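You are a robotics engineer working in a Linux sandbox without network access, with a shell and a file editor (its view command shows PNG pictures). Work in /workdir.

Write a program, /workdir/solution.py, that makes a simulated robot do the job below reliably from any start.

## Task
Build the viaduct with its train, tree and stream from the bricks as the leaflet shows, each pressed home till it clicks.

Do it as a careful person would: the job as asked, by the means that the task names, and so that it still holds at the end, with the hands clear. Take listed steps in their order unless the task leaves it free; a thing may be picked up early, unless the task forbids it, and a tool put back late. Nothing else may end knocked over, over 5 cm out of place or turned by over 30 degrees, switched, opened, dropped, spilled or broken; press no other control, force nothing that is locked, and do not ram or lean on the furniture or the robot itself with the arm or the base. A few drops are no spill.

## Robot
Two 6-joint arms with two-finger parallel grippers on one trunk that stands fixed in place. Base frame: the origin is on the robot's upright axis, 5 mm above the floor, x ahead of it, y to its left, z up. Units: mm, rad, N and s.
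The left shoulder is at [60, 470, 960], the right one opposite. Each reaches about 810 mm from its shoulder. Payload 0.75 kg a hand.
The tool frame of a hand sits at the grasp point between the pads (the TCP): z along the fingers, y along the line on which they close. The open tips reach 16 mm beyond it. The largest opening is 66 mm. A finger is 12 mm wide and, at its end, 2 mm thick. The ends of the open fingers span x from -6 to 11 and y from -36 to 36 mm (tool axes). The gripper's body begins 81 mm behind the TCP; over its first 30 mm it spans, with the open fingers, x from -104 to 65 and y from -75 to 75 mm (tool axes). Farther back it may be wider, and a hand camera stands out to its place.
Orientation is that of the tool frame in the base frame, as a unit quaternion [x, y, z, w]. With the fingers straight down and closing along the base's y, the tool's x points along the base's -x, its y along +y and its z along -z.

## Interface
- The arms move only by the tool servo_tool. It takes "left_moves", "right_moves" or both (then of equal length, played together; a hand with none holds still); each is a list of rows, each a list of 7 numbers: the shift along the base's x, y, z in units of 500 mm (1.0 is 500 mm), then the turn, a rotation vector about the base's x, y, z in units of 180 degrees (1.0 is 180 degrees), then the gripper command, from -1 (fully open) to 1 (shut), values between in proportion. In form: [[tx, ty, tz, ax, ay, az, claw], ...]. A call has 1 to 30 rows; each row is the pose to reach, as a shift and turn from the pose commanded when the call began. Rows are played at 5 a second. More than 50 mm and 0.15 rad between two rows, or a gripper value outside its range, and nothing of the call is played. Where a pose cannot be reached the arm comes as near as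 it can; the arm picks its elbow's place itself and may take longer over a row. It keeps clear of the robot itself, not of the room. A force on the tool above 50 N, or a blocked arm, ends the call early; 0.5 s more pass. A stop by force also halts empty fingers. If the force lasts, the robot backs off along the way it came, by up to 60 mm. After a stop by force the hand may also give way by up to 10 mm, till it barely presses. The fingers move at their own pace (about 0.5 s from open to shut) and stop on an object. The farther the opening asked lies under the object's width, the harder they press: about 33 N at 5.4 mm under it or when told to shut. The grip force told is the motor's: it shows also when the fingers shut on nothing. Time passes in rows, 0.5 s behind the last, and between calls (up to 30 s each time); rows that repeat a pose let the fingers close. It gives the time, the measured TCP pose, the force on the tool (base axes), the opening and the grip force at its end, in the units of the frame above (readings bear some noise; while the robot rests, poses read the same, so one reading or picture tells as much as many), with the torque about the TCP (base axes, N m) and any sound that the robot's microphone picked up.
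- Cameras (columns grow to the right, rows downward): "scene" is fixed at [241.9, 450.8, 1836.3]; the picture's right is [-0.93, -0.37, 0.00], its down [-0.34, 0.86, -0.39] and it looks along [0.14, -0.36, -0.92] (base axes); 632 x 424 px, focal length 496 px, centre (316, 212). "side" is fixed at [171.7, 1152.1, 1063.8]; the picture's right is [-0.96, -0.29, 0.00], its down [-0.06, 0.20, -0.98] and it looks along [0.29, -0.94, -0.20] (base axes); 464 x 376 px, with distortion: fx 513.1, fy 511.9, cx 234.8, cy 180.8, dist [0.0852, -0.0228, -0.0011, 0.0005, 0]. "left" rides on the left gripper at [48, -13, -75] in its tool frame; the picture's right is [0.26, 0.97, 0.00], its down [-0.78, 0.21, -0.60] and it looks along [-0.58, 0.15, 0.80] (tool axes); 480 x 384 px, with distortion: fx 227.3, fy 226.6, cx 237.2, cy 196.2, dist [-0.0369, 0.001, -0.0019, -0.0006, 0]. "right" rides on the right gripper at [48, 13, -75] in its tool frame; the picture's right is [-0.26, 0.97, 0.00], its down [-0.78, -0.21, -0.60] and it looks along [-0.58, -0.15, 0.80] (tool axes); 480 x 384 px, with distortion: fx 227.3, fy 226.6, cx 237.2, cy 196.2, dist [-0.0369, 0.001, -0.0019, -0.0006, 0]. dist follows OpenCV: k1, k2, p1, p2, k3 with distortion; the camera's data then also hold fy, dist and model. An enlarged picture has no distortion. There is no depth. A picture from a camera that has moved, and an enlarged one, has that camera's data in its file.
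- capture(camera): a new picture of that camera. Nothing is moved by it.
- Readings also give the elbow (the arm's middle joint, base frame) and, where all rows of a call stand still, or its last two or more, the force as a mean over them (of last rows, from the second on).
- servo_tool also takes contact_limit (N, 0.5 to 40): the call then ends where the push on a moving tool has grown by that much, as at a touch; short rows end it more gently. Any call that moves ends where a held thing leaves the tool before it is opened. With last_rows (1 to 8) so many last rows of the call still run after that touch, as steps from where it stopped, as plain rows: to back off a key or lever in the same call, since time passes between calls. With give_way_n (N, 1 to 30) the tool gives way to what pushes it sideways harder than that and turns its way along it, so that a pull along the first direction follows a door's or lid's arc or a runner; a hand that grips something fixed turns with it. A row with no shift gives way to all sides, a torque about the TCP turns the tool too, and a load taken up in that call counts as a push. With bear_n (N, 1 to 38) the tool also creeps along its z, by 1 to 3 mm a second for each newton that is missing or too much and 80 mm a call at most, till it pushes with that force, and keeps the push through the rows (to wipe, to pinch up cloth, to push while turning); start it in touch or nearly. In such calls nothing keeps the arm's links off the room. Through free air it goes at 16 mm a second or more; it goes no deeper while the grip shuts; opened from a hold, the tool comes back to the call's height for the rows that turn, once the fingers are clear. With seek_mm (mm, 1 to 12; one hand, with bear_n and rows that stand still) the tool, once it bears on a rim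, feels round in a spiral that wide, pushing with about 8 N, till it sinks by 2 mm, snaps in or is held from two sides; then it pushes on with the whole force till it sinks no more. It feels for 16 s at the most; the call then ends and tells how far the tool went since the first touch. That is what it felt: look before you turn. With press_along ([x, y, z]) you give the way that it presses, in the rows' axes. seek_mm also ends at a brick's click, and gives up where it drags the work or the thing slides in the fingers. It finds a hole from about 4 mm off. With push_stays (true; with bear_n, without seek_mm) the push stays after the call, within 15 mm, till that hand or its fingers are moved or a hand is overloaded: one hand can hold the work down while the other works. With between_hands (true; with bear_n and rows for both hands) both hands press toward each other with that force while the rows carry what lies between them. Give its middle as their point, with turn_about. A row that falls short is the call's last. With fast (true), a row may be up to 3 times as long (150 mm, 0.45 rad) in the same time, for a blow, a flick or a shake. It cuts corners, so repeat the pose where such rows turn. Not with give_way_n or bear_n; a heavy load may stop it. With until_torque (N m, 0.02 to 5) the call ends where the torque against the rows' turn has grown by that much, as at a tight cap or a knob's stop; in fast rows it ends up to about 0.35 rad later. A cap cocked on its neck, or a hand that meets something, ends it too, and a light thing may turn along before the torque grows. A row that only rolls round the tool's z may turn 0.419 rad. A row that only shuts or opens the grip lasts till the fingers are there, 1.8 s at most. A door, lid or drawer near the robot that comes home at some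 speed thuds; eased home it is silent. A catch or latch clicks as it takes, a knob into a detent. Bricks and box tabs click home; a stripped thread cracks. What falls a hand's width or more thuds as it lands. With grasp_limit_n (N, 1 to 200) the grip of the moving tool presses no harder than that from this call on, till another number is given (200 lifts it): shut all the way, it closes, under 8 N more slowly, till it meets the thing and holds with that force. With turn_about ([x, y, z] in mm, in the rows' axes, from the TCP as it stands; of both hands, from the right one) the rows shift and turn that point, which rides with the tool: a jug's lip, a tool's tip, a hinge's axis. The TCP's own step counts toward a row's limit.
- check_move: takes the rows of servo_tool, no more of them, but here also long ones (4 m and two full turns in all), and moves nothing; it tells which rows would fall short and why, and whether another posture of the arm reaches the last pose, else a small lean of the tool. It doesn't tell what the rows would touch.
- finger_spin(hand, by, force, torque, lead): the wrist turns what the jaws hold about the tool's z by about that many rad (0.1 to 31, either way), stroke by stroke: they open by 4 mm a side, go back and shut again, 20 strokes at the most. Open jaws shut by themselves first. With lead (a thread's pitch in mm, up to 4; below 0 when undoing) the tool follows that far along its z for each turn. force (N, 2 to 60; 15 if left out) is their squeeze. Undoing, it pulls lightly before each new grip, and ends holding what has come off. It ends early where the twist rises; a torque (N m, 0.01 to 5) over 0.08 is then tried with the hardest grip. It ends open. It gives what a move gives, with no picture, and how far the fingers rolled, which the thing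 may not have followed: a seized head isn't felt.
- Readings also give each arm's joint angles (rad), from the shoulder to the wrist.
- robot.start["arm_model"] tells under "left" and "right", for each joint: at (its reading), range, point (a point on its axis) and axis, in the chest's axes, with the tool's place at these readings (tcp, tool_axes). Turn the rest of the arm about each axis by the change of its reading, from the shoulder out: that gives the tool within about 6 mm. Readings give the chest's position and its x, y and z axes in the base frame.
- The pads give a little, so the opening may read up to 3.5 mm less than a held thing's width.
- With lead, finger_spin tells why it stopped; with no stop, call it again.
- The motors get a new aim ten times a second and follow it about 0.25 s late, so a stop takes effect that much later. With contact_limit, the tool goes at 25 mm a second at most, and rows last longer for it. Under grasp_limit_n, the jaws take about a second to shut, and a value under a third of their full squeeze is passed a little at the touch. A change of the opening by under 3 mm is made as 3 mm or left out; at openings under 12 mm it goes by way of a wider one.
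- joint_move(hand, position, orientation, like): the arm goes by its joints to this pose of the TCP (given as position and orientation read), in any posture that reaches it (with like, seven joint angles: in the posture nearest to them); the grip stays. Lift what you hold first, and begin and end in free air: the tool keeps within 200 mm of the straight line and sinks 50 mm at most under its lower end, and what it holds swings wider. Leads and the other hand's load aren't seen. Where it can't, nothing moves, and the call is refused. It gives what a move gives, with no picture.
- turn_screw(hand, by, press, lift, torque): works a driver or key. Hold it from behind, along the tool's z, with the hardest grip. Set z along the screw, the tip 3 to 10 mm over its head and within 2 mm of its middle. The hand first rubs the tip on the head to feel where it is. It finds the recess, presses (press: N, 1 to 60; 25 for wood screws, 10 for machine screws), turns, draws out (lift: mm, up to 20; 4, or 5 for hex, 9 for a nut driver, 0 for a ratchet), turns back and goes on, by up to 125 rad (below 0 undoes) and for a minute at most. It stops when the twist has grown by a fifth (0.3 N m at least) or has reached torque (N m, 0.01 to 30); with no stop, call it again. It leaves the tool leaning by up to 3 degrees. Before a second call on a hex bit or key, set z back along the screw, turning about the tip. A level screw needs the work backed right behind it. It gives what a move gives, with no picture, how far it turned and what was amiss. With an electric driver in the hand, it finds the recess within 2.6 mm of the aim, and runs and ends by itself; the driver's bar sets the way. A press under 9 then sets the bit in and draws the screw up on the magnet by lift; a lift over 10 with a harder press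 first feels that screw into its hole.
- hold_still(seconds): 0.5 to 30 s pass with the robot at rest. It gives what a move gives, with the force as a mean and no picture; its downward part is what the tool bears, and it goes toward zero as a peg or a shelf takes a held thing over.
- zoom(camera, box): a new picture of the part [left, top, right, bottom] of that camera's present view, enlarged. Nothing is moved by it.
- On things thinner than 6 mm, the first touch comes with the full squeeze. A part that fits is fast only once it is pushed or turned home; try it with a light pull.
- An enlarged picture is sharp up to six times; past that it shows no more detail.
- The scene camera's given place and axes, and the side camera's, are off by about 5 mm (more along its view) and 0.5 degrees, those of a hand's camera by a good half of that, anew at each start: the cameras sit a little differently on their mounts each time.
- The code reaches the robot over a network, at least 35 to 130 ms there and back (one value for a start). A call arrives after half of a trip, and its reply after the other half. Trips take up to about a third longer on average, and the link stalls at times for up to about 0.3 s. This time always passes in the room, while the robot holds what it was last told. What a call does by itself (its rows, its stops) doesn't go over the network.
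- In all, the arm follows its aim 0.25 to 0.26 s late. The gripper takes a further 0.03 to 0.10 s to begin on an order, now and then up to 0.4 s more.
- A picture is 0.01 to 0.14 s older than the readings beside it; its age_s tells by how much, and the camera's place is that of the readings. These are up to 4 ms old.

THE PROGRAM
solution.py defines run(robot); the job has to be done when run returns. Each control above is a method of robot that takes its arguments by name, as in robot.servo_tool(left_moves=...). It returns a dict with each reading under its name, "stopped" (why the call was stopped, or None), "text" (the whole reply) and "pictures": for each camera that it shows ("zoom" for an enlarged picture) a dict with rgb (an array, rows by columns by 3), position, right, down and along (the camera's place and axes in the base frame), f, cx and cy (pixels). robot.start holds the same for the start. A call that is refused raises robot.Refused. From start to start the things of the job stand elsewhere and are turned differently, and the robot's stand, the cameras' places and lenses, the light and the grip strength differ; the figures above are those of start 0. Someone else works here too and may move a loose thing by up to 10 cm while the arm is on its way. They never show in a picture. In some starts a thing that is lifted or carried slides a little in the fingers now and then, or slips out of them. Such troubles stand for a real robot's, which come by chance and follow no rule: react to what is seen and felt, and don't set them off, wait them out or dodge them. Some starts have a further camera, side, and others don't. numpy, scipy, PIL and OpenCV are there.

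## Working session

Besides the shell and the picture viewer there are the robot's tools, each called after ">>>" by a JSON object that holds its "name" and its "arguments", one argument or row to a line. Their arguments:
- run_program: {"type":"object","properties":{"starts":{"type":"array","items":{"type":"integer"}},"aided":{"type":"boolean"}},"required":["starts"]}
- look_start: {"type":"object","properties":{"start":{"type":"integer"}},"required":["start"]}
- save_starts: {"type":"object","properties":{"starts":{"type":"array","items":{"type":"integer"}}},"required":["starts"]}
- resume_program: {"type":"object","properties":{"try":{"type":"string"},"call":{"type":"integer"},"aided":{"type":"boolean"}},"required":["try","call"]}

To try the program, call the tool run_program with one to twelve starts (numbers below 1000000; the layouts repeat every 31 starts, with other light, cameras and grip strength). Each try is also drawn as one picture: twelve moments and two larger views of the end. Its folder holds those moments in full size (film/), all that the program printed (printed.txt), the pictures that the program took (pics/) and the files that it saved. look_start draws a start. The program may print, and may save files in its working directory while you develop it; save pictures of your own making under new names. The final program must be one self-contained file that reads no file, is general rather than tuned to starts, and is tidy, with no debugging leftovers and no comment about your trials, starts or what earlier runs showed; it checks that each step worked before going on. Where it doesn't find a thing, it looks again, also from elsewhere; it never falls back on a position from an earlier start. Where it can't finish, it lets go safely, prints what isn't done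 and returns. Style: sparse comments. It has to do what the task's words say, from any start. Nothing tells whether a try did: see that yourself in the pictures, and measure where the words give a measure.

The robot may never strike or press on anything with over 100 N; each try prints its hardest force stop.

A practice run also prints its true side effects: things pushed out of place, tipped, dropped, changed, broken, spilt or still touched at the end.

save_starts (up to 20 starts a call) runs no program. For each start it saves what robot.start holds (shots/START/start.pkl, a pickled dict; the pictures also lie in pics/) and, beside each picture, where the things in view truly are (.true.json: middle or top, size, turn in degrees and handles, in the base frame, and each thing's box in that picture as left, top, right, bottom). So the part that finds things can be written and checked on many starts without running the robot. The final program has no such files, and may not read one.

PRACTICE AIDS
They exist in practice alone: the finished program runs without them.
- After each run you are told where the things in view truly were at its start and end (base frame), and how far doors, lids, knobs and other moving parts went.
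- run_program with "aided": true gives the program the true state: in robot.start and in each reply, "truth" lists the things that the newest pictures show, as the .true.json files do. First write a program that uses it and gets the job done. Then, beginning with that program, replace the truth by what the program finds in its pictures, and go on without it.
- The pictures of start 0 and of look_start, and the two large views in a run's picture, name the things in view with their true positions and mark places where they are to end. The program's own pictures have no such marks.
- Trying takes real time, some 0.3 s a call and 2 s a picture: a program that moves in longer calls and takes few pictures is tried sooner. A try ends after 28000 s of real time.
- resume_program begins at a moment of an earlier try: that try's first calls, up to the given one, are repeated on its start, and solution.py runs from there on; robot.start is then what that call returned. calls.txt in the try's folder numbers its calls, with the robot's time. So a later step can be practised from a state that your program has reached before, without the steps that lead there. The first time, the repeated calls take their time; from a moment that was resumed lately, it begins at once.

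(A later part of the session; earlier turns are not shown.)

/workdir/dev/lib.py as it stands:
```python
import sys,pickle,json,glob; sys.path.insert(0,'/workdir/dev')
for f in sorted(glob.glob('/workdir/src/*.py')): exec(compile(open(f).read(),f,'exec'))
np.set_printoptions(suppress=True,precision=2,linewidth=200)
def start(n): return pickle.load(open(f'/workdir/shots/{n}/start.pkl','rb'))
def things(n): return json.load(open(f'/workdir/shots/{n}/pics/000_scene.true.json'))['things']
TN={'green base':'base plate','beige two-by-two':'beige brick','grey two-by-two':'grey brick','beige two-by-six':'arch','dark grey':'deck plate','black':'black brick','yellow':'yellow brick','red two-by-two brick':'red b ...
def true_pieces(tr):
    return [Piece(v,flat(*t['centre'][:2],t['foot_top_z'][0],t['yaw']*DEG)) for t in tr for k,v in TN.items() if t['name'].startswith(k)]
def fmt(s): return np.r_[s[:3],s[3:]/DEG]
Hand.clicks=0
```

>>> {"name": "run_program", "arguments": {
  "starts": [96,97,98,99,100,101,102,103,104,105,106,107],
  "aided": true
}}

```text
start 96: the program ran to its end; ended at 745 s after 583 calls; force stops 0; side effects: none; picture: runs/027_start96/film.png
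truly, at the start (base frame, mm): green base plate middle [369.0, 164.0, 750.0], turned -90.0 degrees; beige two-by-two brick middle [483.0, 264.0, 756.0], turned 83.0 degrees; beige two-by-two brick middle [318.0, 3.0, 756.0], turned -42.0 degrees; beige two-by-two brick middle [559.0, -224.0, 756.0], turned 138.0 degrees; grey two-by-two brick middle [503.0, -7.0, 756.0], turned -98.0 degrees; grey two-by-two brick middle [281.0, -201.0, 756.0], turned -154.0 degrees; grey two-by-two brick middle [569.0, 83.0, 756.0], turned -121.0 degrees; beige two-by-six arch brick middle [566.0, -156.0, 756.0], turned 160.0 degrees; beige two-by-six arch brick middle [324.0, -111.0, 756.0], turned 74.0 degrees; dark grey two-by-four building plate middle [497.0, 340.0, 750.0], turned 84.0 degrees; dark grey two-by-four building plate middle [434.0, 349.0, 750.0], turned -102.0 degrees; dark grey two-by-four building plate middle [544.0, 246.0, 750.0], turned -126.0 degrees; black two-by-four brick middle [437.0, -31.0, 756.0], turned -81.0 degrees; yellow two-by-three brick middle [359.0, 345.0, 756.0], turned 157.0 degrees; red two-by-two brick middle [359.0, -251.0, 756.0], turned 58.0 degrees; red two-by-two sloped brick middle [623.0, 321.0, 756.0], turned 77.0 degrees
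truly, at the end (base frame, mm): green base plate middle [355.0, 172.0, 750.0], turned -88.0 degrees; beige two-by-two brick middle [343.0, 76.0, 763.0], turned 2.0 degrees; beige two-by-two brick middle [339.0, 172.0, 763.0], turned 2.0 degrees; beige two-by-two brick middle [336.0, 267.0, 763.0], turned -88.0 degrees; grey two-by-two brick middle [340.0, 172.0, 782.0], turned 2.0 degrees; grey two-by-two brick middle [336.0, 267.0, 782.0], turned -178.0 degrees; grey two-by-two brick middle [343.0, 76.0, 782.0], turned -178.0 degrees; beige two-by-six arch brick middle [338.0, 220.0, 801.0], turned -88.0 degrees; beige two-by-six arch brick middle [341.0, 124.0, 801.0], turned -88.0 degrees; dark grey two-by-four building plate middle [342.0, 108.0, 814.0], turned 92.0 degrees; dark grey two-by-four building plate middle [340.0, 172.0, 814.0], turned -88.0 degrees; dark grey two-by-four building plate middle [338.0, 236.0, 814.0], turned 92.0 degrees; black two-by-four brick middle [339.0, 188.0, 827.0], turned 92.0 degrees; yellow two-by-three brick middle [342.0, 116.0, 827.0], turned -88.0 degrees; red two-by-two brick middle [340.0, 172.0, 846.0], turned 2.0 degrees; red two-by-two sloped brick middle [339.0, 204.0, 846.0], turned 92.0 degrees

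start 97: the program ran to its end; ended at 735 s after 521 calls; force stops 0; side effects: none; picture: runs/027_start97/film.png
truly, at the start (base frame, mm): green base plate middle [395.0, 102.0, 744.0], turned -92.0 degrees; beige two-by-two brick middle [606.0, 359.0, 750.0], turned -17.0 degrees; beige two-by-two brick middle [523.0, -186.0, 750.0], turned -3.0 degrees; beige two-by-two brick middle [383.0, -260.0, 750.0], turned 89.0 degrees; grey two-by-two brick middle [531.0, 187.0, 750.0], turned -125.0 degrees; grey two-by-two brick middle [446.0, -241.0, 750.0], turned -66.0 degrees; grey two-by-two brick middle [562.0, -6.0, 750.0], turned -108.0 degrees; beige two-by-six arch brick middle [284.0, -235.0, 750.0], turned 156.0 degrees; beige two-by-six arch brick middle [307.0, -122.0, 750.0], turned -101.0 degrees; dark grey two-by-four building plate middle [515.0, 325.0, 744.0], turned 82.0 degrees; dark grey two-by-four building plate middle [453.0, 335.0, 744.0], turned -103.0 degrees; dark grey two-by-four building plate middle [590.0, 246.0, 744.0], turned -168.0 degrees; black two-by-four brick middle [567.0, -99.0, 750.0], turned 146.0 degrees; yellow two-by-three brick middle [392.0, 378.0, 750.0], turned -163.0 degrees; red two-by-two brick middle [520.0, -246.0, 750.0], turned 92.0 degrees; red two-by-two sloped brick middle [653.0, 305.0, 750.0], turned -129.0 degrees
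truly, at the end (base frame, mm): green base plate middle [384.0, 106.0, 744.0], turned -93.0 degrees; beige two-by-two brick middle [405.0, 201.0, 756.0], turned -93.0 degrees; beige two-by-two brick middle [395.0, 9.0, 756.0], turned -3.0 degrees; beige two-by-two brick middle [400.0, 105.0, 756.0], turned -3.0 degrees; grey two-by-two brick middle [405.0, 201.0, 776.0], turned -93.0 degrees; grey two-by-two brick middle [400.0, 105.0, 776.0], turned 87.0 degrees; grey two-by-two brick middle [395.0, 9.0, 776.0], turned -93.0 degrees; beige two-by-six arch brick middle [397.0, 57.0, 795.0], turned 87.0 degrees; beige two-by-six arch brick middle [402.0, 153.0, 795.0], turned -93.0 degrees; dark grey two-by-four building plate middle [400.0, 105.0, 808.0], turned -93.0 degrees; dark grey two-by-four building plate middle [403.0, 169.0, 808.0], turned -93.0 degrees; dark grey two-by-four building plate middle [396.0, 41.0, 808.0], turned 87.0 degrees; black two-by-four brick middle [399.0, 89.0, 820.0], turned 87.0 degrees; yellow two-by-three brick middle [403.0, 161.0, 820.0], turned 87.0 degrees; red two-by-two brick middle [400.0, 105.0, 840.0], turned -3.0 degrees; red two-by-two sloped brick middle [398.0, 73.0, 840.0], turned -93.0 degrees

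start 98: the program ran to its end; ended at 787 s after 609 calls; force stops 0; side effects: none; picture: runs/027_start98/film.png
truly, at the start (base frame, mm): green base plate middle [402.0, 131.0, 757.0], turned 85.0 degrees; beige two-by-two brick middle [664.0, 423.0, 764.0], turned -111.0 degrees; beige two-by-two brick middle [467.0, -165.0, 764.0], turned 134.0 degrees; beige two-by-two brick middle [467.0, -73.0, 764.0], turned -88.0 degrees; grey two-by-two brick middle [496.0, 68.0, 764.0], turned 133.0 degrees; grey two-by-two brick middle [470.0, -16.0, 764.0], turned -161.0 degrees; grey two-by-two brick middle [589.0, 261.0, 764.0], turned -21.0 degrees; beige two-by-six arch brick middle [389.0, -125.0, 764.0], turned -95.0 degrees; beige two-by-six arch brick middle [384.0, -20.0, 764.0], turned 177.0 degrees; dark grey two-by-four building plate middle [632.0, 329.0, 757.0], turned -39.0 degrees; dark grey two-by-four building plate middle [448.0, 439.0, 757.0], turned 89.0 degrees; dark grey two-by-four building plate middle [438.0, 327.0, 757.0], turned -137.0 degrees; black two-by-four brick middle [306.0, -164.0, 764.0], turned 61.0 degrees; yellow two-by-three brick middle [522.0, 430.0, 764.0], turned 18.0 degrees; red two-by-two brick middle [584.0, -161.0, 764.0], turned -179.0 degrees; red two-by-two sloped brick middle [508.0, 318.0, 764.0], turned -148.0 degrees
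truly, at the end (base frame, mm): green base plate middle [401.0, 144.0, 757.0], turned 86.0 degrees; beige two-by-two brick middle [423.0, 239.0, 770.0], turned 176.0 degrees; beige two-by-two brick middle [417.0, 143.0, 770.0], turned 86.0 degrees; beige two-by-two brick middle [411.0, 47.0, 770.0], turned -94.0 degrees; grey two-by-two brick middle [417.0, 143.0, 789.0], turned 176.0 degrees; grey two-by-two brick middle [411.0, 47.0, 789.0], turned -94.0 degrees; grey two-by-two brick middle [423.0, 239.0, 789.0], turned 176.0 degrees; beige two-by-six arch brick middle [420.0, 191.0, 808.0], turned -94.0 degrees; beige two-by-six arch brick middle [414.0, 95.0, 808.0], turned -94.0 degrees; dark grey two-by-four building plate middle [417.0, 143.0, 821.0], turned -94.0 degrees; dark grey two-by-four building plate middle [413.0, 79.0, 821.0], turned -94.0 degrees; dark grey two-by-four building plate middle [421.0, 207.0, 821.0], turned 86.0 degrees; black two-by-four brick middle [416.0, 127.0, 834.0], turned 86.0 degrees; yellow two-by-three brick middle [420.0, 199.0, 834.0], turned -94.0 degrees; red two-by-two brick middle [417.0, 143.0, 853.0], turned 176.0 degrees; red two-by-two sloped brick middle [415.0, 111.0, 853.0], turned -93.0 degrees

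start 99: the program ran to its end; ended at 808 s after 711 calls; force stops 0; side effects: none; picture: runs/027_start99/film.png
truly, at the start (base frame, mm): green base plate middle [395.0, 207.0, 747.0], turned 72.0 degrees; beige two-by-two brick middle [602.0, 364.0, 753.0], turned -157.0 degrees; beige two-by-two brick middle [376.0, 30.0, 753.0], turned -11.0 degrees; beige two-by-two brick middle [555.0, -153.0, 753.0], turned 74.0 degrees; grey two-by-two brick middle [618.0, 98.0, 753.0], turned 53.0 degrees; grey two-by-two brick middle [439.0, -14.0, 753.0], turned -88.0 degrees; grey two-by-two brick middle [558.0, 136.0, 753.0], turned 172.0 degrees; beige two-by-six arch brick middle [372.0, -101.0, 753.0], turned -95.0 degrees; beige two-by-six arch brick middle [307.0, 28.0, 753.0], turned 88.0 degrees; dark grey two-by-four building plate middle [495.0, 426.0, 747.0], turned 86.0 degrees; dark grey two-by-four building plate middle [432.0, 432.0, 747.0], turned -99.0 degrees; dark grey two-by-four building plate middle [563.0, 436.0, 747.0], turned -17.0 degrees; black two-by-four brick middle [555.0, -79.0, 753.0], turned 105.0 degrees; yellow two-by-three brick middle [355.0, 377.0, 753.0], turned -19.0 degrees; red two-by-two brick middle [445.0, -90.0, 753.0], turned -14.0 degrees; red two-by-two sloped brick middle [612.0, 309.0, 753.0], turned 91.0 degrees
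truly, at the end (base frame, mm): green base plate middle [384.0, 202.0, 747.0], turned 71.0 degrees; beige two-by-two brick middle [369.0, 207.0, 760.0], turned 161.0 degrees; beige two-by-two brick middle [338.0, 116.0, 760.0], turned 71.0 degrees; beige two-by-two brick middle [400.0, 298.0, 760.0], turned -109.0 degrees; grey two-by-two brick middle [400.0, 298.0, 779.0], turned 161.0 degrees; grey two-by-two brick middle [369.0, 207.0, 779.0], turned 71.0 degrees; grey two-by-two brick middle [338.0, 116.0, 779.0], turned 71.0 degrees; beige two-by-six arch brick middle [384.0, 253.0, 798.0], turned -109.0 degrees; beige two-by-six arch brick middle [354.0, 162.0, 798.0], turned 71.0 degrees; dark grey two-by-four building plate middle [390.0, 268.0, 811.0], turned 71.0 degrees; dark grey two-by-four building plate middle [349.0, 147.0, 811.0], turned -109.0 degrees; dark grey two-by-four building plate middle [369.0, 207.0, 811.0], turned 71.0 degrees; black two-by-four brick middle [374.0, 223.0, 824.0], turned 71.0 degrees; yellow two-by-three brick middle [351.0, 154.0, 824.0], turned 71.0 degrees; red two-by-two brick middle [369.0, 207.0, 843.0], turned -108.0 degrees; red two-by-two sloped brick middle [380.0, 240.0, 846.0], turned 71.0 degrees
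While setting the red slope in place: the base plate is not where it was. Looking again.
While setting the red slope in place: the base plate is not where it was. Looking again.
While setting the red slope in place: the base plate is not where it was. Looking again.
While setting the red slope in place: the fingers did not get hold of it. Looking again.
While setting the red slope in place: the fingers did not get hold of it. Looking again.
While setting the red slope in place: the fingers did not get hold of it. Looking again.
While setting the red slope in place: the fingers did not get hold of it. Looking again.
While setting the red slope in place: the fingers did not get hold of it. Looking again.
While setting the red slope in place: the fingers did not get hold of it. Looking again.
EXC ~~~~~~~~~~^^
  File "solution.py", line 1913, in _r
    if NREC[0]>8: raise RuntimeError('too many troubles')
                  ^^^^^^^^^^^^^^^^^^^^^^^^^^^^^^^^^^^^^^^
RuntimeError: too many troubles

start 100: the program ran to its end; ended at 678 s after 531 calls; force stops 0; side effects: none; picture: runs/027_start100/film.png
truly, at the start (base frame, mm): green base plate middle [367.0, 49.0, 754.0], turned 84.0 degrees; beige two-by-two brick middle [601.0, 215.0, 760.0], turned 170.0 degrees; beige two-by-two brick middle [455.0, -160.0, 760.0], turned -156.0 degrees; beige two-by-two brick middle [338.0, -99.0, 760.0], turned 110.0 degrees; grey two-by-two brick middle [584.0, 37.0, 760.0], turned -150.0 degrees; grey two-by-two brick middle [284.0, 61.0, 760.0], turned -105.0 degrees; grey two-by-two brick middle [593.0, -53.0, 760.0], turned 57.0 degrees; beige two-by-six arch brick middle [351.0, -257.0, 760.0], turned 154.0 degrees; beige two-by-six arch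 brick middle [300.0, -159.0, 760.0], turned -3.0 degrees; dark grey two-by-four building plate middle [628.0, 313.0, 754.0], turned 97.0 degrees; dark grey two-by-four building plate middle [437.0, 319.0, 754.0], turned -96.0 degrees; dark grey two-by-four building plate middle [507.0, 206.0, 754.0], turned 1.0 degrees; black two-by-four brick middle [576.0, -124.0, 760.0], turned -33.0 degrees; yellow two-by-three brick middle [355.0, 342.0, 760.0], turned -94.0 degrees; red two-by-two brick middle [252.0, -235.0, 760.0], turned 54.0 degrees; red two-by-two sloped brick middle [356.0, 271.0, 760.0], turned -84.0 degrees
truly, at the end (base frame, mm): green base plate middle [360.0, 57.0, 754.0], turned 85.0 degrees; beige two-by-two brick middle [385.0, 151.0, 767.0], turned 85.0 degrees; beige two-by-two brick middle [367.0, -40.0, 767.0], turned 175.0 degrees; beige two-by-two brick middle [376.0, 56.0, 767.0], turned 85.0 degrees; grey two-by-two brick middle [376.0, 56.0, 786.0], turned -95.0 degrees; grey two-by-two brick middle [385.0, 151.0, 786.0], turned -5.0 degrees; grey two-by-two brick middle [367.0, -40.0, 786.0], turned 85.0 degrees; beige two-by-six arch brick middle [380.0, 103.0, 805.0], turned 85.0 degrees; beige two-by-six arch brick middle [371.0, 8.0, 805.0], turned -95.0 degrees; dark grey two-by-four building plate middle [370.0, -8.0, 818.0], turned 85.0 degrees; dark grey two-by-four building plate middle [382.0, 119.0, 818.0], turned 85.0 degrees; dark grey two-by-four building plate middle [376.0, 56.0, 818.0], turned 85.0 degrees; black two-by-four brick middle [374.0, 40.0, 831.0], turned 85.0 degrees; yellow two-by-three brick middle [381.0, 111.0, 831.0], turned -95.0 degrees; red two-by-two brick middle [376.0, 56.0, 850.0], turned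 175.0 degrees; red two-by-two sloped brick middle [373.0, 24.0, 850.0], turned -96.0 degrees
While setting the beige brick in place: no studs where the beige brick should be. Looking again.

start 101: the program ran to its end; ended at 597 s after 475 calls; force stops 0; side effects: none; picture: runs/027_start101/film.png
truly, at the start (base frame, mm): green base plate middle [414.0, -39.0, 754.0], turned 77.0 degrees; beige two-by-two brick middle [389.0, 115.0, 760.0], turned -9.0 degrees; beige two-by-two brick middle [308.0, -298.0, 760.0], turned 59.0 degrees; beige two-by-two brick middle [533.0, -229.0, 760.0], turned -17.0 degrees; grey two-by-two brick middle [564.0, -4.0, 760.0], turned 24.0 degrees; grey two-by-two brick middle [550.0, -399.0, 760.0], turned 12.0 degrees; grey two-by-two brick middle [595.0, -178.0, 760.0], turned -45.0 degrees; beige two-by-six arch brick middle [365.0, -290.0, 760.0], turned -103.0 degrees; beige two-by-six arch brick middle [319.0, -215.0, 760.0], turned -105.0 degrees; dark grey two-by-four building plate middle [696.0, 181.0, 754.0], turned -45.0 degrees; dark grey two-by-four building plate middle [550.0, 264.0, 754.0], turned -24.0 degrees; dark grey two-by-four building plate middle [491.0, 134.0, 754.0], turned 45.0 degrees; black two-by-four brick middle [531.0, -297.0, 760.0], turned -86.0 degrees; yellow two-by-three brick middle [441.0, 252.0, 760.0], turned -101.0 degrees; red two-by-two brick middle [474.0, -382.0, 760.0], turned -60.0 degrees; red two-by-two sloped brick middle [391.0, 179.0, 760.0], turned 170.0 degrees
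truly, at the end (base frame, mm): green base plate middle [409.0, -45.0, 754.0], turned 76.0 degrees; beige two-by-two brick middle [447.0, 45.0, 766.0], turned 77.0 degrees; beige two-by-two brick middle [402.0, -142.0, 766.0], turned -103.0 degrees; beige two-by-two brick middle [425.0, -49.0, 766.0], turned -14.0 degrees; grey two-by-two brick middle [402.0, -142.0, 786.0], turned -14.0 degrees; grey two-by-two brick middle [425.0, -49.0, 786.0], turned 167.0 degrees; grey two-by-two brick middle [447.0, 45.0, 786.0], turned -14.0 degrees; beige two-by-six arch brick middle [414.0, -95.0, 805.0], turned 76.0 degrees; beige two-by-six arch brick middle [436.0, -2.0, 805.0], turned 77.0 degrees; dark grey two-by-four building plate middle [410.0, -111.0, 818.0], turned -104.0 degrees; dark grey two-by-four building plate middle [440.0, 14.0, 818.0], turned -103.0 degrees; dark grey two-by-four building plate middle [425.0, -49.0, 818.0], turned 77.0 degrees; black two-by-four brick middle [421.0, -64.0, 830.0], turned -103.0 degrees; yellow two-by-three brick middle [438.0, 6.0, 830.0], turned -103.0 degrees; red two-by-two brick middle [425.0, -49.0, 850.0], turned 76.0 degrees; red two-by-two sloped brick middle [417.0, -80.0, 850.0], turned -104.0 degrees
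While setting the blue plate in place: the blue plate is not where it was. Looking again.

start 102: the program ran to its end; ended at 870 s after 678 calls; force stops 0; side effects: none; picture: runs/027_start102/film.png
truly, at the start (base frame, mm): green base plate middle [333.0, 216.0, 742.0], turned 99.0 degrees; beige two-by-two brick middle [309.0, 379.0, 748.0], turned -132.0 degrees; beige two-by-two brick middle [579.0, -77.0, 748.0], turned -164.0 degrees; beige two-by-two brick middle [491.0, 77.0, 748.0], turned 88.0 degrees; grey two-by-two brick middle [491.0, 308.0, 748.0], turned -41.0 degrees; grey two-by-two brick middle [587.0, -9.0, 748.0], turned 78.0 degrees; grey two-by-two brick middle [432.0, 309.0, 748.0], turned 39.0 degrees; beige two-by-six arch brick middle [367.0, -75.0, 748.0], turned 177.0 degrees; beige two-by-six arch brick middle [304.0, 10.0, 748.0], turned -39.0 degrees; dark grey two-by-four building plate middle [280.0, 524.0, 742.0], turned -82.0 degrees; dark grey two-by-four building plate middle [516.0, 551.0, 742.0], turned -36.0 degrees; dark grey two-by-four building plate middle [440.0, 453.0, 742.0], turned -83.0 degrees; black two-by-four brick middle [588.0, 49.0, 748.0], turned 7.0 degrees; yellow two-by-three brick middle [412.0, 551.0, 748.0], turned -86.0 degrees; red two-by-two brick middle [484.0, -81.0, 748.0], turned -108.0 degrees; red two-by-two sloped brick middle [232.0, 374.0, 748.0], turned -146.0 degrees
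truly, at the end (base frame, mm): green base plate middle [311.0, 232.0, 742.0], turned 101.0 degrees; beige two-by-two brick middle [313.0, 135.0, 755.0], turned -79.0 degrees; beige two-by-two brick middle [278.0, 323.0, 755.0], turned 11.0 degrees; beige two-by-two brick middle [296.0, 229.0, 755.0], turned -79.0 degrees; grey two-by-two brick middle [296.0, 229.0, 774.0], turned 11.0 degrees; grey two-by-two brick middle [278.0, 323.0, 774.0], turned -169.0 degrees; grey two-by-two brick middle [313.0, 135.0, 774.0], turned 101.0 degrees; beige two-by-six arch brick middle [287.0, 276.0, 793.0], turned -79.0 degrees; beige two-by-six arch brick middle [304.0, 182.0, 793.0], turned 101.0 degrees; dark grey two-by-four building plate middle [307.0, 166.0, 806.0], turned 101.0 degrees; dark grey two-by-four building plate middle [296.0, 229.0, 806.0], turned 101.0 degrees; dark grey two-by-four building plate middle [284.0, 292.0, 806.0], turned 101.0 degrees; black two-by-four brick middle [293.0, 245.0, 819.0], turned -79.0 degrees; yellow two-by-three brick middle [306.0, 174.0, 819.0], turned 101.0 degrees; red two-by-two brick middle [296.0, 229.0, 838.0], turned 11.0 degrees; red two-by-two sloped brick middle [290.0, 261.0, 838.0], turned 101.0 degrees

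start 103: the program ran to its end; ended at 769 s after 569 calls; force stops 0; side effects: none; picture: runs/027_start103/film.png
truly, at the start (base frame, mm): green base plate middle [331.0, 165.0, 742.0], turned 58.0 degrees; beige two-by-two brick middle [529.0, 288.0, 748.0], turned -113.0 degrees; beige two-by-two brick middle [537.0, -200.0, 748.0], turned -13.0 degrees; beige two-by-two brick middle [286.0, -128.0, 748.0], turned 71.0 degrees; grey two-by-two brick middle [501.0, 75.0, 748.0], turned -170.0 degrees; grey two-by-two brick middle [275.0, -188.0, 748.0], turned -76.0 degrees; grey two-by-two brick middle [466.0, 125.0, 748.0], turned 89.0 degrees; beige two-by-six arch brick middle [523.0, -98.0, 748.0], turned -77.0 degrees; beige two-by-six arch brick middle [298.0, -26.0, 748.0], turned -63.0 degrees; dark grey two-by-four building plate middle [543.0, 397.0, 742.0], turned 2.0 degrees; dark grey two-by-four building plate middle [553.0, 454.0, 742.0], turned 179.0 degrees; dark grey two-by-four building plate middle [429.0, 440.0, 742.0], turned -10.0 degrees; black two-by-four brick middle [383.0, -161.0, 748.0], turned 43.0 degrees; yellow two-by-three brick middle [295.0, 422.0, 748.0], turned -89.0 degrees; red two-by-two brick middle [475.0, -183.0, 748.0], turned -30.0 degrees; red two-by-two sloped brick middle [301.0, 367.0, 748.0], turned -9.0 degrees
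truly, at the end (base frame, mm): green base plate middle [318.0, 170.0, 742.0], turned 57.0 degrees; beige two-by-two brick middle [252.0, 98.0, 755.0], turned -33.0 degrees; beige two-by-two brick middle [356.0, 260.0, 755.0], turned 57.0 degrees; beige two-by-two brick middle [304.0, 179.0, 755.0], turned -123.0 degrees; grey two-by-two brick middle [304.0, 179.0, 774.0], turned -33.0 degrees; grey two-by-two brick middle [356.0, 260.0, 774.0], turned 147.0 degrees; grey two-by-two brick middle [252.0, 98.0, 774.0], turned 147.0 degrees; beige two-by-six arch brick middle [330.0, 219.0, 793.0], turned -123.0 degrees; beige two-by-six arch brick middle [278.0, 139.0, 793.0], turned 57.0 degrees; dark grey two-by-four building plate middle [304.0, 179.0, 806.0], turned -123.0 degrees; dark grey two-by-four building plate middle [339.0, 233.0, 806.0], turned 57.0 degrees; dark grey two-by-four building plate middle [269.0, 125.0, 806.0], turned 57.0 degrees; black two-by-four brick middle [313.0, 192.0, 819.0], turned -123.0 degrees; yellow two-by-three brick middle [274.0, 132.0, 819.0], turned 57.0 degrees; red two-by-two brick middle [304.0, 179.0, 838.0], turned -33.0 degrees; red two-by-two sloped brick middle [321.0, 206.0, 838.0], turned 57.0 degrees
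While setting the grey brick in place: no studs where the grey brick should be. Looking again.

start 104: the program ran to its end; ended at 639 s after 497 calls; force stops 0; side effects: none; picture: runs/027_start104/film.png
truly, at the start (base frame, mm): green base plate middle [370.0, 108.0, 745.0], turned 89.0 degrees; beige two-by-two brick middle [312.0, 293.0, 751.0], turned 180.0 degrees; beige two-by-two brick middle [288.0, -175.0, 751.0], turned -86.0 degrees; beige two-by-two brick middle [375.0, -119.0, 751.0], turned -150.0 degrees; grey two-by-two brick middle [586.0, 63.0, 751.0], turned 41.0 degrees; grey two-by-two brick middle [372.0, -69.0, 751.0], turned 177.0 degrees; grey two-by-two brick middle [575.0, 139.0, 751.0], turned -152.0 degrees; beige two-by-six arch brick middle [502.0, -186.0, 751.0], turned -82.0 degrees; beige two-by-six arch brick middle [314.0, -83.0, 751.0], turned -93.0 degrees; dark grey two-by-four building plate middle [460.0, 387.0, 745.0], turned 90.0 degrees; dark grey two-by-four building plate middle [350.0, 359.0, 745.0], turned -56.0 degrees; dark grey two-by-four building plate middle [451.0, 289.0, 745.0], turned -159.0 degrees; black two-by-four brick middle [567.0, -49.0, 751.0], turned -76.0 degrees; yellow two-by-three brick middle [537.0, 420.0, 751.0], turned 123.0 degrees; red two-by-two brick middle [584.0, -134.0, 751.0], turned -133.0 degrees; red two-by-two sloped brick middle [570.0, 304.0, 751.0], turned 22.0 degrees
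truly, at the end (base frame, mm): green base plate middle [361.0, 114.0, 745.0], turned 88.0 degrees; beige two-by-two brick middle [380.0, 209.0, 758.0], turned -2.0 degrees; beige two-by-two brick middle [374.0, 17.0, 758.0], turned 179.0 degrees; beige two-by-two brick middle [377.0, 113.0, 758.0], turned -92.0 degrees; grey two-by-two brick middle [374.0, 17.0, 777.0], turned 88.0 degrees; grey two-by-two brick middle [377.0, 113.0, 777.0], turned 88.0 degrees; grey two-by-two brick middle [380.0, 209.0, 777.0], turned 178.0 degrees; beige two-by-six arch brick middle [376.0, 65.0, 796.0], turned -92.0 degrees; beige two-by-six arch brick middle [378.0, 161.0, 796.0], turned -92.0 degrees; dark grey two-by-four building plate middle [379.0, 177.0, 809.0], turned 88.0 degrees; dark grey two-by-four building plate middle [375.0, 49.0, 809.0], turned 88.0 degrees; dark grey two-by-four building plate middle [377.0, 113.0, 809.0], turned -92.0 degrees; black two-by-four brick middle [376.0, 97.0, 822.0], turned -92.0 degrees; yellow two-by-three brick middle [378.0, 169.0, 822.0], turned -92.0 degrees; red two-by-two brick middle [377.0, 113.0, 841.0], turned 178.0 degrees; red two-by-two sloped brick middle [376.0, 81.0, 841.0], turned -91.0 degrees

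start 105: the program ran to its end; ended at 646 s after 520 calls; force stops 0; side effects: none; picture: runs/027_start105/film.png
truly, at the start (base frame, mm): green base plate middle [412.0, 110.0, 739.0], turned 78.0 degrees; beige two-by-two brick middle [515.0, 265.0, 745.0], turned 95.0 degrees; beige two-by-two brick middle [581.0, -166.0, 745.0], turned 64.0 degrees; beige two-by-two brick middle [363.0, -130.0, 745.0], turned -120.0 degrees; grey two-by-two brick middle [498.0, 96.0, 745.0], turned 142.0 degrees; grey two-by-two brick middle [398.0, -75.0, 745.0], turned 122.0 degrees; grey two-by-two brick middle [620.0, 42.0, 745.0], turned -68.0 degrees; beige two-by-six arch brick middle [454.0, -187.0, 745.0], turned 147.0 degrees; beige two-by-six arch brick middle [322.0, -67.0, 745.0], turned -104.0 degrees; dark grey two-by-four building plate middle [404.0, 309.0, 739.0], turned -138.0 degrees; dark grey two-by-four building plate middle [619.0, 335.0, 739.0], turned 177.0 degrees; dark grey two-by-four building plate middle [604.0, 279.0, 739.0], turned 176.0 degrees; black two-by-four brick middle [596.0, -47.0, 745.0], turned -169.0 degrees; yellow two-by-three brick middle [511.0, 332.0, 745.0], turned -138.0 degrees; red two-by-two brick middle [549.0, -251.0, 745.0], turned 136.0 degrees; red two-by-two sloped brick middle [687.0, 322.0, 745.0], turned 116.0 degrees
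truly, at the end (base frame, mm): green base plate middle [402.0, 112.0, 739.0], turned 81.0 degrees; beige two-by-two brick middle [433.0, 205.0, 752.0], turned 81.0 degrees; beige two-by-two brick middle [417.0, 110.0, 752.0], turned 81.0 degrees; beige two-by-two brick middle [402.0, 15.0, 752.0], turned -9.0 degrees; grey two-by-two brick middle [433.0, 205.0, 771.0], turned 171.0 degrees; grey two-by-two brick middle [417.0, 110.0, 771.0], turned 171.0 degrees; grey two-by-two brick middle [402.0, 15.0, 771.0], turned -9.0 degrees; beige two-by-six arch brick middle [410.0, 63.0, 790.0], turned -99.0 degrees; beige two-by-six arch brick middle [425.0, 157.0, 790.0], turned -99.0 degrees; dark grey two-by-four building plate middle [428.0, 173.0, 803.0], turned 81.0 degrees; dark grey two-by-four building plate middle [417.0, 110.0, 803.0], turned -99.0 degrees; dark grey two-by-four building plate middle [407.0, 47.0, 803.0], turned 81.0 degrees; black two-by-four brick middle [415.0, 94.0, 816.0], turned -99.0 degrees; yellow two-by-three brick middle [426.0, 165.0, 816.0], turned -99.0 degrees; red two-by-two brick middle [417.0, 110.0, 835.0], turned 81.0 degrees; red two-by-two sloped brick middle [412.0, 78.0, 835.0], turned -99.0 degrees
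While setting the beige brick in place: no studs where the beige brick should be. Looking again.

start 106: the program ran to its end; ended at 726 s after 562 calls; force stops 0; side effects: none; picture: runs/027_start106/film.png
truly, at the start (base frame, mm): green base plate middle [394.0, 6.0, 756.0], turned -173.0 degrees; beige two-by-two brick middle [471.0, 220.0, 762.0], turned 88.0 degrees; beige two-by-two brick middle [300.0, -258.0, 762.0], turned 27.0 degrees; beige two-by-two brick middle [472.0, -237.0, 762.0], turned 132.0 degrees; grey two-by-two brick middle [550.0, -17.0, 762.0], turned 7.0 degrees; grey two-by-two brick middle [393.0, -130.0, 762.0], turned 115.0 degrees; grey two-by-two brick middle [474.0, 137.0, 762.0], turned 20.0 degrees; beige two-by-six arch brick middle [374.0, -234.0, 762.0], turned -93.0 degrees; beige two-by-six arch brick middle [316.0, -167.0, 762.0], turned -95.0 degrees; dark grey two-by-four building plate middle [422.0, 298.0, 756.0], turned 153.0 degrees; dark grey two-by-four building plate middle [609.0, 164.0, 756.0], turned -61.0 degrees; dark grey two-by-four building plate middle [619.0, 319.0, 756.0], turned 47.0 degrees; black two-by-four brick middle [562.0, -296.0, 762.0], turned 130.0 degrees; yellow two-by-three brick middle [336.0, 281.0, 762.0], turned 46.0 degrees; red two-by-two brick middle [488.0, -178.0, 762.0], turned -120.0 degrees; red two-by-two sloped brick middle [399.0, 234.0, 762.0], turned -64.0 degrees
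truly, at the end (base frame, mm): green base plate middle [402.0, -7.0, 756.0], turned -177.0 degrees; beige two-by-two brick middle [305.0, 5.0, 769.0], turned -177.0 degrees; beige two-by-two brick middle [497.0, 14.0, 769.0], turned 3.0 degrees; beige two-by-two brick middle [401.0, 9.0, 768.0], turned 3.0 degrees; grey two-by-two brick middle [497.0, 14.0, 788.0], turned 3.0 degrees; grey two-by-two brick middle [401.0, 9.0, 788.0], turned 93.0 degrees; grey two-by-two brick middle [305.0, 5.0, 788.0], turned 3.0 degrees; beige two-by-six arch brick middle [353.0, 7.0, 807.0], turned -177.0 degrees; beige two-by-six arch brick middle [449.0, 12.0, 807.0], turned 3.0 degrees; dark grey two-by-four building plate middle [337.0, 6.0, 820.0], turned -177.0 degrees; dark grey two-by-four building plate middle [465.0, 13.0, 820.0], turned 3.0 degrees; dark grey two-by-four building plate middle [401.0, 10.0, 820.0], turned 3.0 degrees; black two-by-four brick middle [417.0, 10.0, 833.0], turned -177.0 degrees; yellow two-by-three brick middle [345.0, 7.0, 832.0], turned -177.0 degrees; red two-by-two brick middle [401.0, 10.0, 852.0], turned -87.0 degrees; red two-by-two sloped brick middle [433.0, 11.0, 852.0], turned 3.0 degrees

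start 107: the program ran to its end; ended at 724 s after 527 calls; force stops 0; side effects: none; picture: runs/027_start107/film.png
truly, at the start (base frame, mm): green base plate middle [456.0, 150.0, 746.0], turned -99.0 degrees; beige two-by-two brick middle [606.0, 415.0, 753.0], turned 0.0 degrees; beige two-by-two brick middle [299.0, -171.0, 753.0], turned -61.0 degrees; beige two-by-two brick middle [443.0, -5.0, 753.0], turned -110.0 degrees; grey two-by-two brick middle [546.0, 150.0, 753.0], turned -156.0 degrees; grey two-by-two brick middle [524.0, -206.0, 753.0], turned 123.0 degrees; grey two-by-two brick middle [592.0, 10.0, 753.0], turned 30.0 degrees; beige two-by-six arch brick middle [406.0, -194.0, 753.0], turned -12.0 degrees; beige two-by-six arch brick middle [344.0, 150.0, 753.0], turned 73.0 degrees; dark grey two-by-four building plate middle [533.0, 418.0, 746.0], turned 60.0 degrees; dark grey two-by-four building plate middle [472.0, 395.0, 746.0], turned -101.0 degrees; dark grey two-by-four building plate middle [379.0, 293.0, 746.0], turned -12.0 degrees; black two-by-four brick middle [336.0, -94.0, 753.0], turned 116.0 degrees; yellow two-by-three brick middle [413.0, 411.0, 753.0], turned -95.0 degrees; red two-by-two brick middle [583.0, -232.0, 753.0], turned -50.0 degrees; red two-by-two sloped brick middle [572.0, 306.0, 753.0], turned 33.0 degrees
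truly, at the end (base frame, mm): green base plate middle [448.0, 157.0, 746.0], turned -101.0 degrees; beige two-by-two brick middle [482.0, 248.0, 759.0], turned -11.0 degrees; beige two-by-two brick middle [446.0, 60.0, 759.0], turned -101.0 degrees; beige two-by-two brick middle [464.0, 154.0, 759.0], turned -101.0 degrees; grey two-by-two brick middle [482.0, 248.0, 778.0], turned 169.0 degrees; grey two-by-two brick middle [464.0, 154.0, 778.0], turned -101.0 degrees; grey two-by-two brick middle [446.0, 60.0, 778.0], turned -11.0 degrees; beige two-by-six arch brick middle [455.0, 107.0, 797.0], turned -101.0 degrees; beige two-by-six arch brick middle [473.0, 201.0, 797.0], turned -101.0 degrees; dark grey two-by-four building plate middle [464.0, 154.0, 810.0], turned 79.0 degrees; dark grey two-by-four building plate middle [452.0, 91.0, 810.0], turned -101.0 degrees; dark grey two-by-four building plate middle [476.0, 217.0, 810.0], turned -101.0 degrees; black two-by-four brick middle [461.0, 138.0, 823.0], turned 79.0 degrees; yellow two-by-three brick middle [474.0, 209.0, 823.0], turned 79.0 degrees; red two-by-two brick middle [464.0, 154.0, 842.0], turned 169.0 degrees; red two-by-two sloped brick middle [458.0, 123.0, 842.0], turned -101.0 degrees
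```

```bash
cd /workdir && python3 dev/tr.py 027_start{96,97,98,100,101,102,103,104,105,106,107} | cut -c1-220; python3 dev/tr.py 027_start99 | cut -c1-250
```

```text
--- 027_start96
 survey 19/19 | 7 4 R 4 4 4pf R 4 10 R 8 4pf 5pf 7pf 5
#342 lift l black c3.4 ln20 o5 P24 o1 P30 o2 !click P24 g-0.6/0.8 | R 4pf 5pf R 9pf
#479 drag l blue plate c6.0 ln30 | 12f 7 9 END real=1407
--- 027_start97
 survey 19/19 | 12 R 4 4 4 R 4 6 4 5 5 6 5 5
#304 drag r black c2.7 ln15 | R 4 R 4 R 6pf R 4 10f 4 R 4 END real=1394
--- 027_start98
 survey 19/19 | 15pf R 5 5pf 4 4pf 6pf 5 R 7 4 5 5 5 R 5pf R 4pf 11pf
#454 drag r white plate c5.6 ln30 |
#460 S(1 8 -3 -0 -0 -0) | R 4
#490 lift l blue plate c6.9 ln20 o13 g3.8/0.3 P18 g3.1/0.2 P24 g3.2/0.3 !click P24 g0.3/0.2 | 10 7pf END real=1463
--- 027_start100
 survey 19/19 | R R 5
#67 #69 T:no studs where the beige brick should be survey 18/18 | 4 4 4 5 R 5 7 6
#235 lift l deck plate c1.0 ln-0 o5 P24 o1 g0.9/0.5 P18 g0.7/0.4 !click P24 g0.4/0.4 | 5pf 5 4pf 5 7 5pf 8 13f 8pf 4 END real=1226
--- 027_start101
 survey 19/19 | 4 7 4 5
#110 lift r grey c3.3 ln-12 o5 !click P18 !pop g0.9/0.3 !click P18 g0.9/0.4 | 4 5 5 4 4 R 5 5 7 4 R 6 4
#367 drag l blue plate c8.9 ln45 |
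#374 #376 T:the blue plate is not where it was survey 3/3 | 11f 5
#449 drag r lime round c9.9 ln40 | 4 END real=1100
--- 027_start102
 survey 19/19 | 7 5pf R 4 5pf 11pf
#177 drag l grey c7.6 ln40 | R 4p 4 5
#256 lift l deck plate c3.8 ln10 o4 P24 o1 g2.3/1.0 P18 g1.8/0.8 !click P24 g1.2/0.6 |
#286 lift l deck plate c5.1 ln-22 o7 P24 o1 g1.4/0.5 P18 g0.8/0.4 P24 g0.1/0.3 !click P24 g0.7/0.4 |
#329 lift l deck plate c5.9 ln20 o16 P24 o3 P24 o3 P24 o14 P24 o3 P24 o1 g1.0/0.4 !click P18 g-0.5/0.4 | 4pf R
#457 lift l black c0.7 ln-0 o4 P24 o1 g-0.6/0.5 P18 g-0.6/0.8 !click P24 g-0.2/0.7 | R 7pf R 5pf 5 10f 8pf 4 END real=1714
--- 027_start103
 survey 19/19 |
#28 S(-1 -0 0 2 7 -0) lift l beige c2.0 ln-12 o5 !click P18 g0.3/0.2 | 4pf R 5 3
#128 lift l grey c1.2 ln10 o4 !click, pop, click P18 !pop, click g0.9/0.3 | R
#158 #161 T:no studs where the grey brick should be survey 14/14 | 4pf 6 R 6pf 4pf 4pf 4 4pf R 5pf R 4 5pf 4pf 11f 5 R 4 END real=1338
--- 027_start104
 survey 19/19 | 4 4 10 4 5 8pf 5 5 4pf 4 4 5pf
#298 drag r black c3.7 ln20 | 5 R 6 5 R 4 11f 4
#465 lift l lime round c4.8 ln10 o6 !click P18 !pop g0.5/0.2 !click P18 g0.3/0.3 END real=1165 |
--- 027_start105
 survey 19/19 | 4
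#49 #52 T:no studs where the beige brick should be survey 18/18 | R 5 4 4 4
#159 drag l grey c7.5 ln35 | 10 4 6 4pf 5 5 4 4 R 5pf R 7 R 4 11f 7 6 END real=1169
--- 027_start106
 survey 19/19 |
#28 drag r base plate c2.7 ln-0 survey 19/19 |
#52 drag r base plate c2.2 ln-0 survey 19/19 | 7 4 R 10 4 5
#198 drag r grey c4.7 ln25 | 5 5 10 4pf 5 6 4pf 6 4 5 4 R 11f R 4 R 4pf END real=1310
--- 027_start107
 survey 19/19 | 9 4 5 4 R 4 R 4 9 R 6 4 4 6 4
#299 lift l black c3.5 ln20 o4 P24 o1 g-0.2/0.7 P18 g-0.2/0.8 !click P24 g-0.2/0.4 | R 5 5pf
#388 drag r white plate c5.0 ln30 | R 4
#421 lift l blue plate c11.2 ln28 o10 g3.8/0.4 P18 g1.0/0.4 !click P24 g0.4/0.4 | 7pf R 4 END real=1246
--- 027_start99
 survey 19/19 | 5 7pf R 6 7 4
#159 drag l grey c4.3 ln30 | 7pf 4 8pf 5pf 5pf 5 4pf
#339 drag r black c2.8 ln20 | R 4pf R 5
#412 lift l red slope c2.6 ln-0 o6 P18 o1 g3.4/2.4 TAKEBACK |
#434 lift l red slope c4.0 ln-0 #441 T:the base plate is not where it was survey 5/5 |
#462 lift l red slope c4.2 ln-0 o5 P18 o1 g3.4/4.1 TAKEBACK |
#482 lift l red slope c4.0 ln-0 #489 T:the base plate is not where it was survey 5/5 |
#510 lift l red slope c4.2 ln-0 o5 P18 o1 g3.7/2.9 TAKEBACK |
#530 lift l red slope c4.0 ln-0 #537 T:the base plate is not where it was -red s fallen red s [339. 486.] [ 0. -1. 0.] survey 5/5 |
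#565 lift l red slope c9.9 ln-35 #569 T:the fingers did not get hold of it -red s fallen red s [319. 335.] [0. 1. 0.] survey 5/5 |
#593 lift l red slope c20.8 ln-9 #597 T:the fingers did not get hold of it -red s fallen red s [320. 341.] [0. 1. 0.] survey 5/5 |
#621 lift l red slope c21.5 ln-9 #625 T:the fingers did not get hold of it -red s fallen red s [321. 347.] [0. 1. 0.] survey 5/5 |
#649 lift l red slope c12.6 ln-14 #653 T:the fingers did not get hold of it -red s fallen red s [ 262. -127.] [1. 0. 0.] survey 5/5 |
#677 lift r red slope c10.0 ln35 #682 T:the fingers did not get hold of it -red s fallen red s [ 261. -129.] [1. 0. 0.] survey 5/5 |
#706 lift r red slope c10.0 ln-35 #711 T:the fingers did not get hold of it RuntimeError: too many troubles END real=1498 |
```

```bash
cd /workdir && awk -F'[# ]' '$2>=412 && $2<=490' runs/027_start99/trace.txt | cut -c1-170; python3 dev/st.py 500 027_start99 420 428 430 434 441 470
```

```text
#412   gap -0.2/0.4 sh 0.93
#412 == ('red slope', 9) t=539 real=1037
#414   sight red slope [0.3 0.3 0.1] hand [ 0.1 -0.3  0.5]
#414 lift left:place red slope cost 2.6 [618. 308.] 91 lean -0 -> [391. 239. 837.]
#415   reach [0.3 0.4 1.2]
#419   off [ 7.15 -0.66 34.56  0.34 -2.02 -0.7 ] hold [-0.1  0.2  9.2] sh 0.76 base [396.  203.9] F 1.7
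#421   off [ 6.45 -0.23 19.28  0.7  -0.16 -0.16] hold [-0.1  0.2  9.3] sh 0.79 base [396.  204.2] F 0.8
#423   off [ 6.29  0.18  7.8   0.56 -0.04  0.04] hold [-0.1  0.2  9.3] sh 0.74 base [395.9 203.9] F 1.2
#425   off [ 2.8  -0.32  7.41 -0.17 -0.12  0.3 ] hold [-0.2  0.2  9.4] sh 0.75 base [395.9 203.9] F 2.1
#427   off [ 1.02 -0.99  4.16 -0.47 -0.9   0.12] hold [-0.3  0.2  9.5] sh 0.76 base [395.9 203.7] F 7.8
#429   off [ 1.37 -0.05  3.16 -0.4  -0.35 -0.46] hold [-0.8  0.2  9.7] sh 0.79 base [395.2 202. ] F 3.5
#430   press 18.8 0
#431   off [ 1.39 -0.17  0.37 -0.46 -0.69  0.06] hold [-0.8  0.2  9.7] sh 0.82 base [394.5 202.7] F -0.9
#434   gap 3.4/2.4 sh 0.83
#434 TAKEBACK
#434 == ('red slope', 9) t=563 real=1084
#436   sight red slope [ 1.4 -0.3 -0.8] hand [-0. -0.  0.]
#436 lift left:place red slope cost 4.0 [389. 237.] 72 lean -0 -> [389. 238. 837.]
#437   reach [0.2 0.5 0.8]
#441 TROUBLE the base plate is not where it was
#462 survey 5 of 5 table 747.6 [393. 201.]
#462 == ('red slope', 9) t=583 real=1126
#464   sight red slope [ 0.1 -0.3 -0.4] hand [0.1 0.  0.1]
#464 lift left:place red slope cost 4.2 [389. 239.] 72 lean -0 -> [388. 236. 837.]
#465   reach [ 0.  -0.6 -0.2]
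#469   off [ 3.   -0.39 33.04 -0.02  5.02 -1.01] hold [-2.8  0.1 10.2] sh 0.77 base [393.5 200.5] F 2.1
#471   off [ 6.23  1.23 16.31  0.54 -0.05 -0.  ] hold [-2.8  0.1 10.3] sh 0.81 base [393.2 200.6] F 0.4
#473   off [ 4.89  0.8   8.9   0.65 -0.04 -0.12] hold [-2.8  0.1 10.5] sh 0.82 base [393.4 200.5] F 1.5
#475   off [ 1.82 -0.15  7.18 -0.31  0.15  0.2 ] hold [-2.8  0.1 10.5] sh 0.82 base [393.1 200.5] F 2.1
#477   off [ 0.01 -0.15  2.71 -0.3  -0.02  0.17] hold [-2.8  0.1 10.5] sh 0.84 base [393.6 200.1] F 4.4
#478   press 18.8 0
#479   off [-0.02 -0.18 -0.4  -0.09 -0.28  0.11] hold [-2.8  0.1 10.5] sh 0.84 base [392.  200.5] F -2.5
#482   gap 3.4/4.1 sh 0.76
#482 TAKEBACK
#482 == ('red slope', 9) t=606 real=1169
#484   sight red slope [ 2.2 -1.8  1.6] hand [-0.1 -0.1  0.1]
#484 lift left:place red slope cost 4.0 [386. 235.] 73 lean -0 -> [386. 236. 837.]
#485   reach [ 0.1 -0.3 -0.6]
#489 TROUBLE the base plate is not where it was
```

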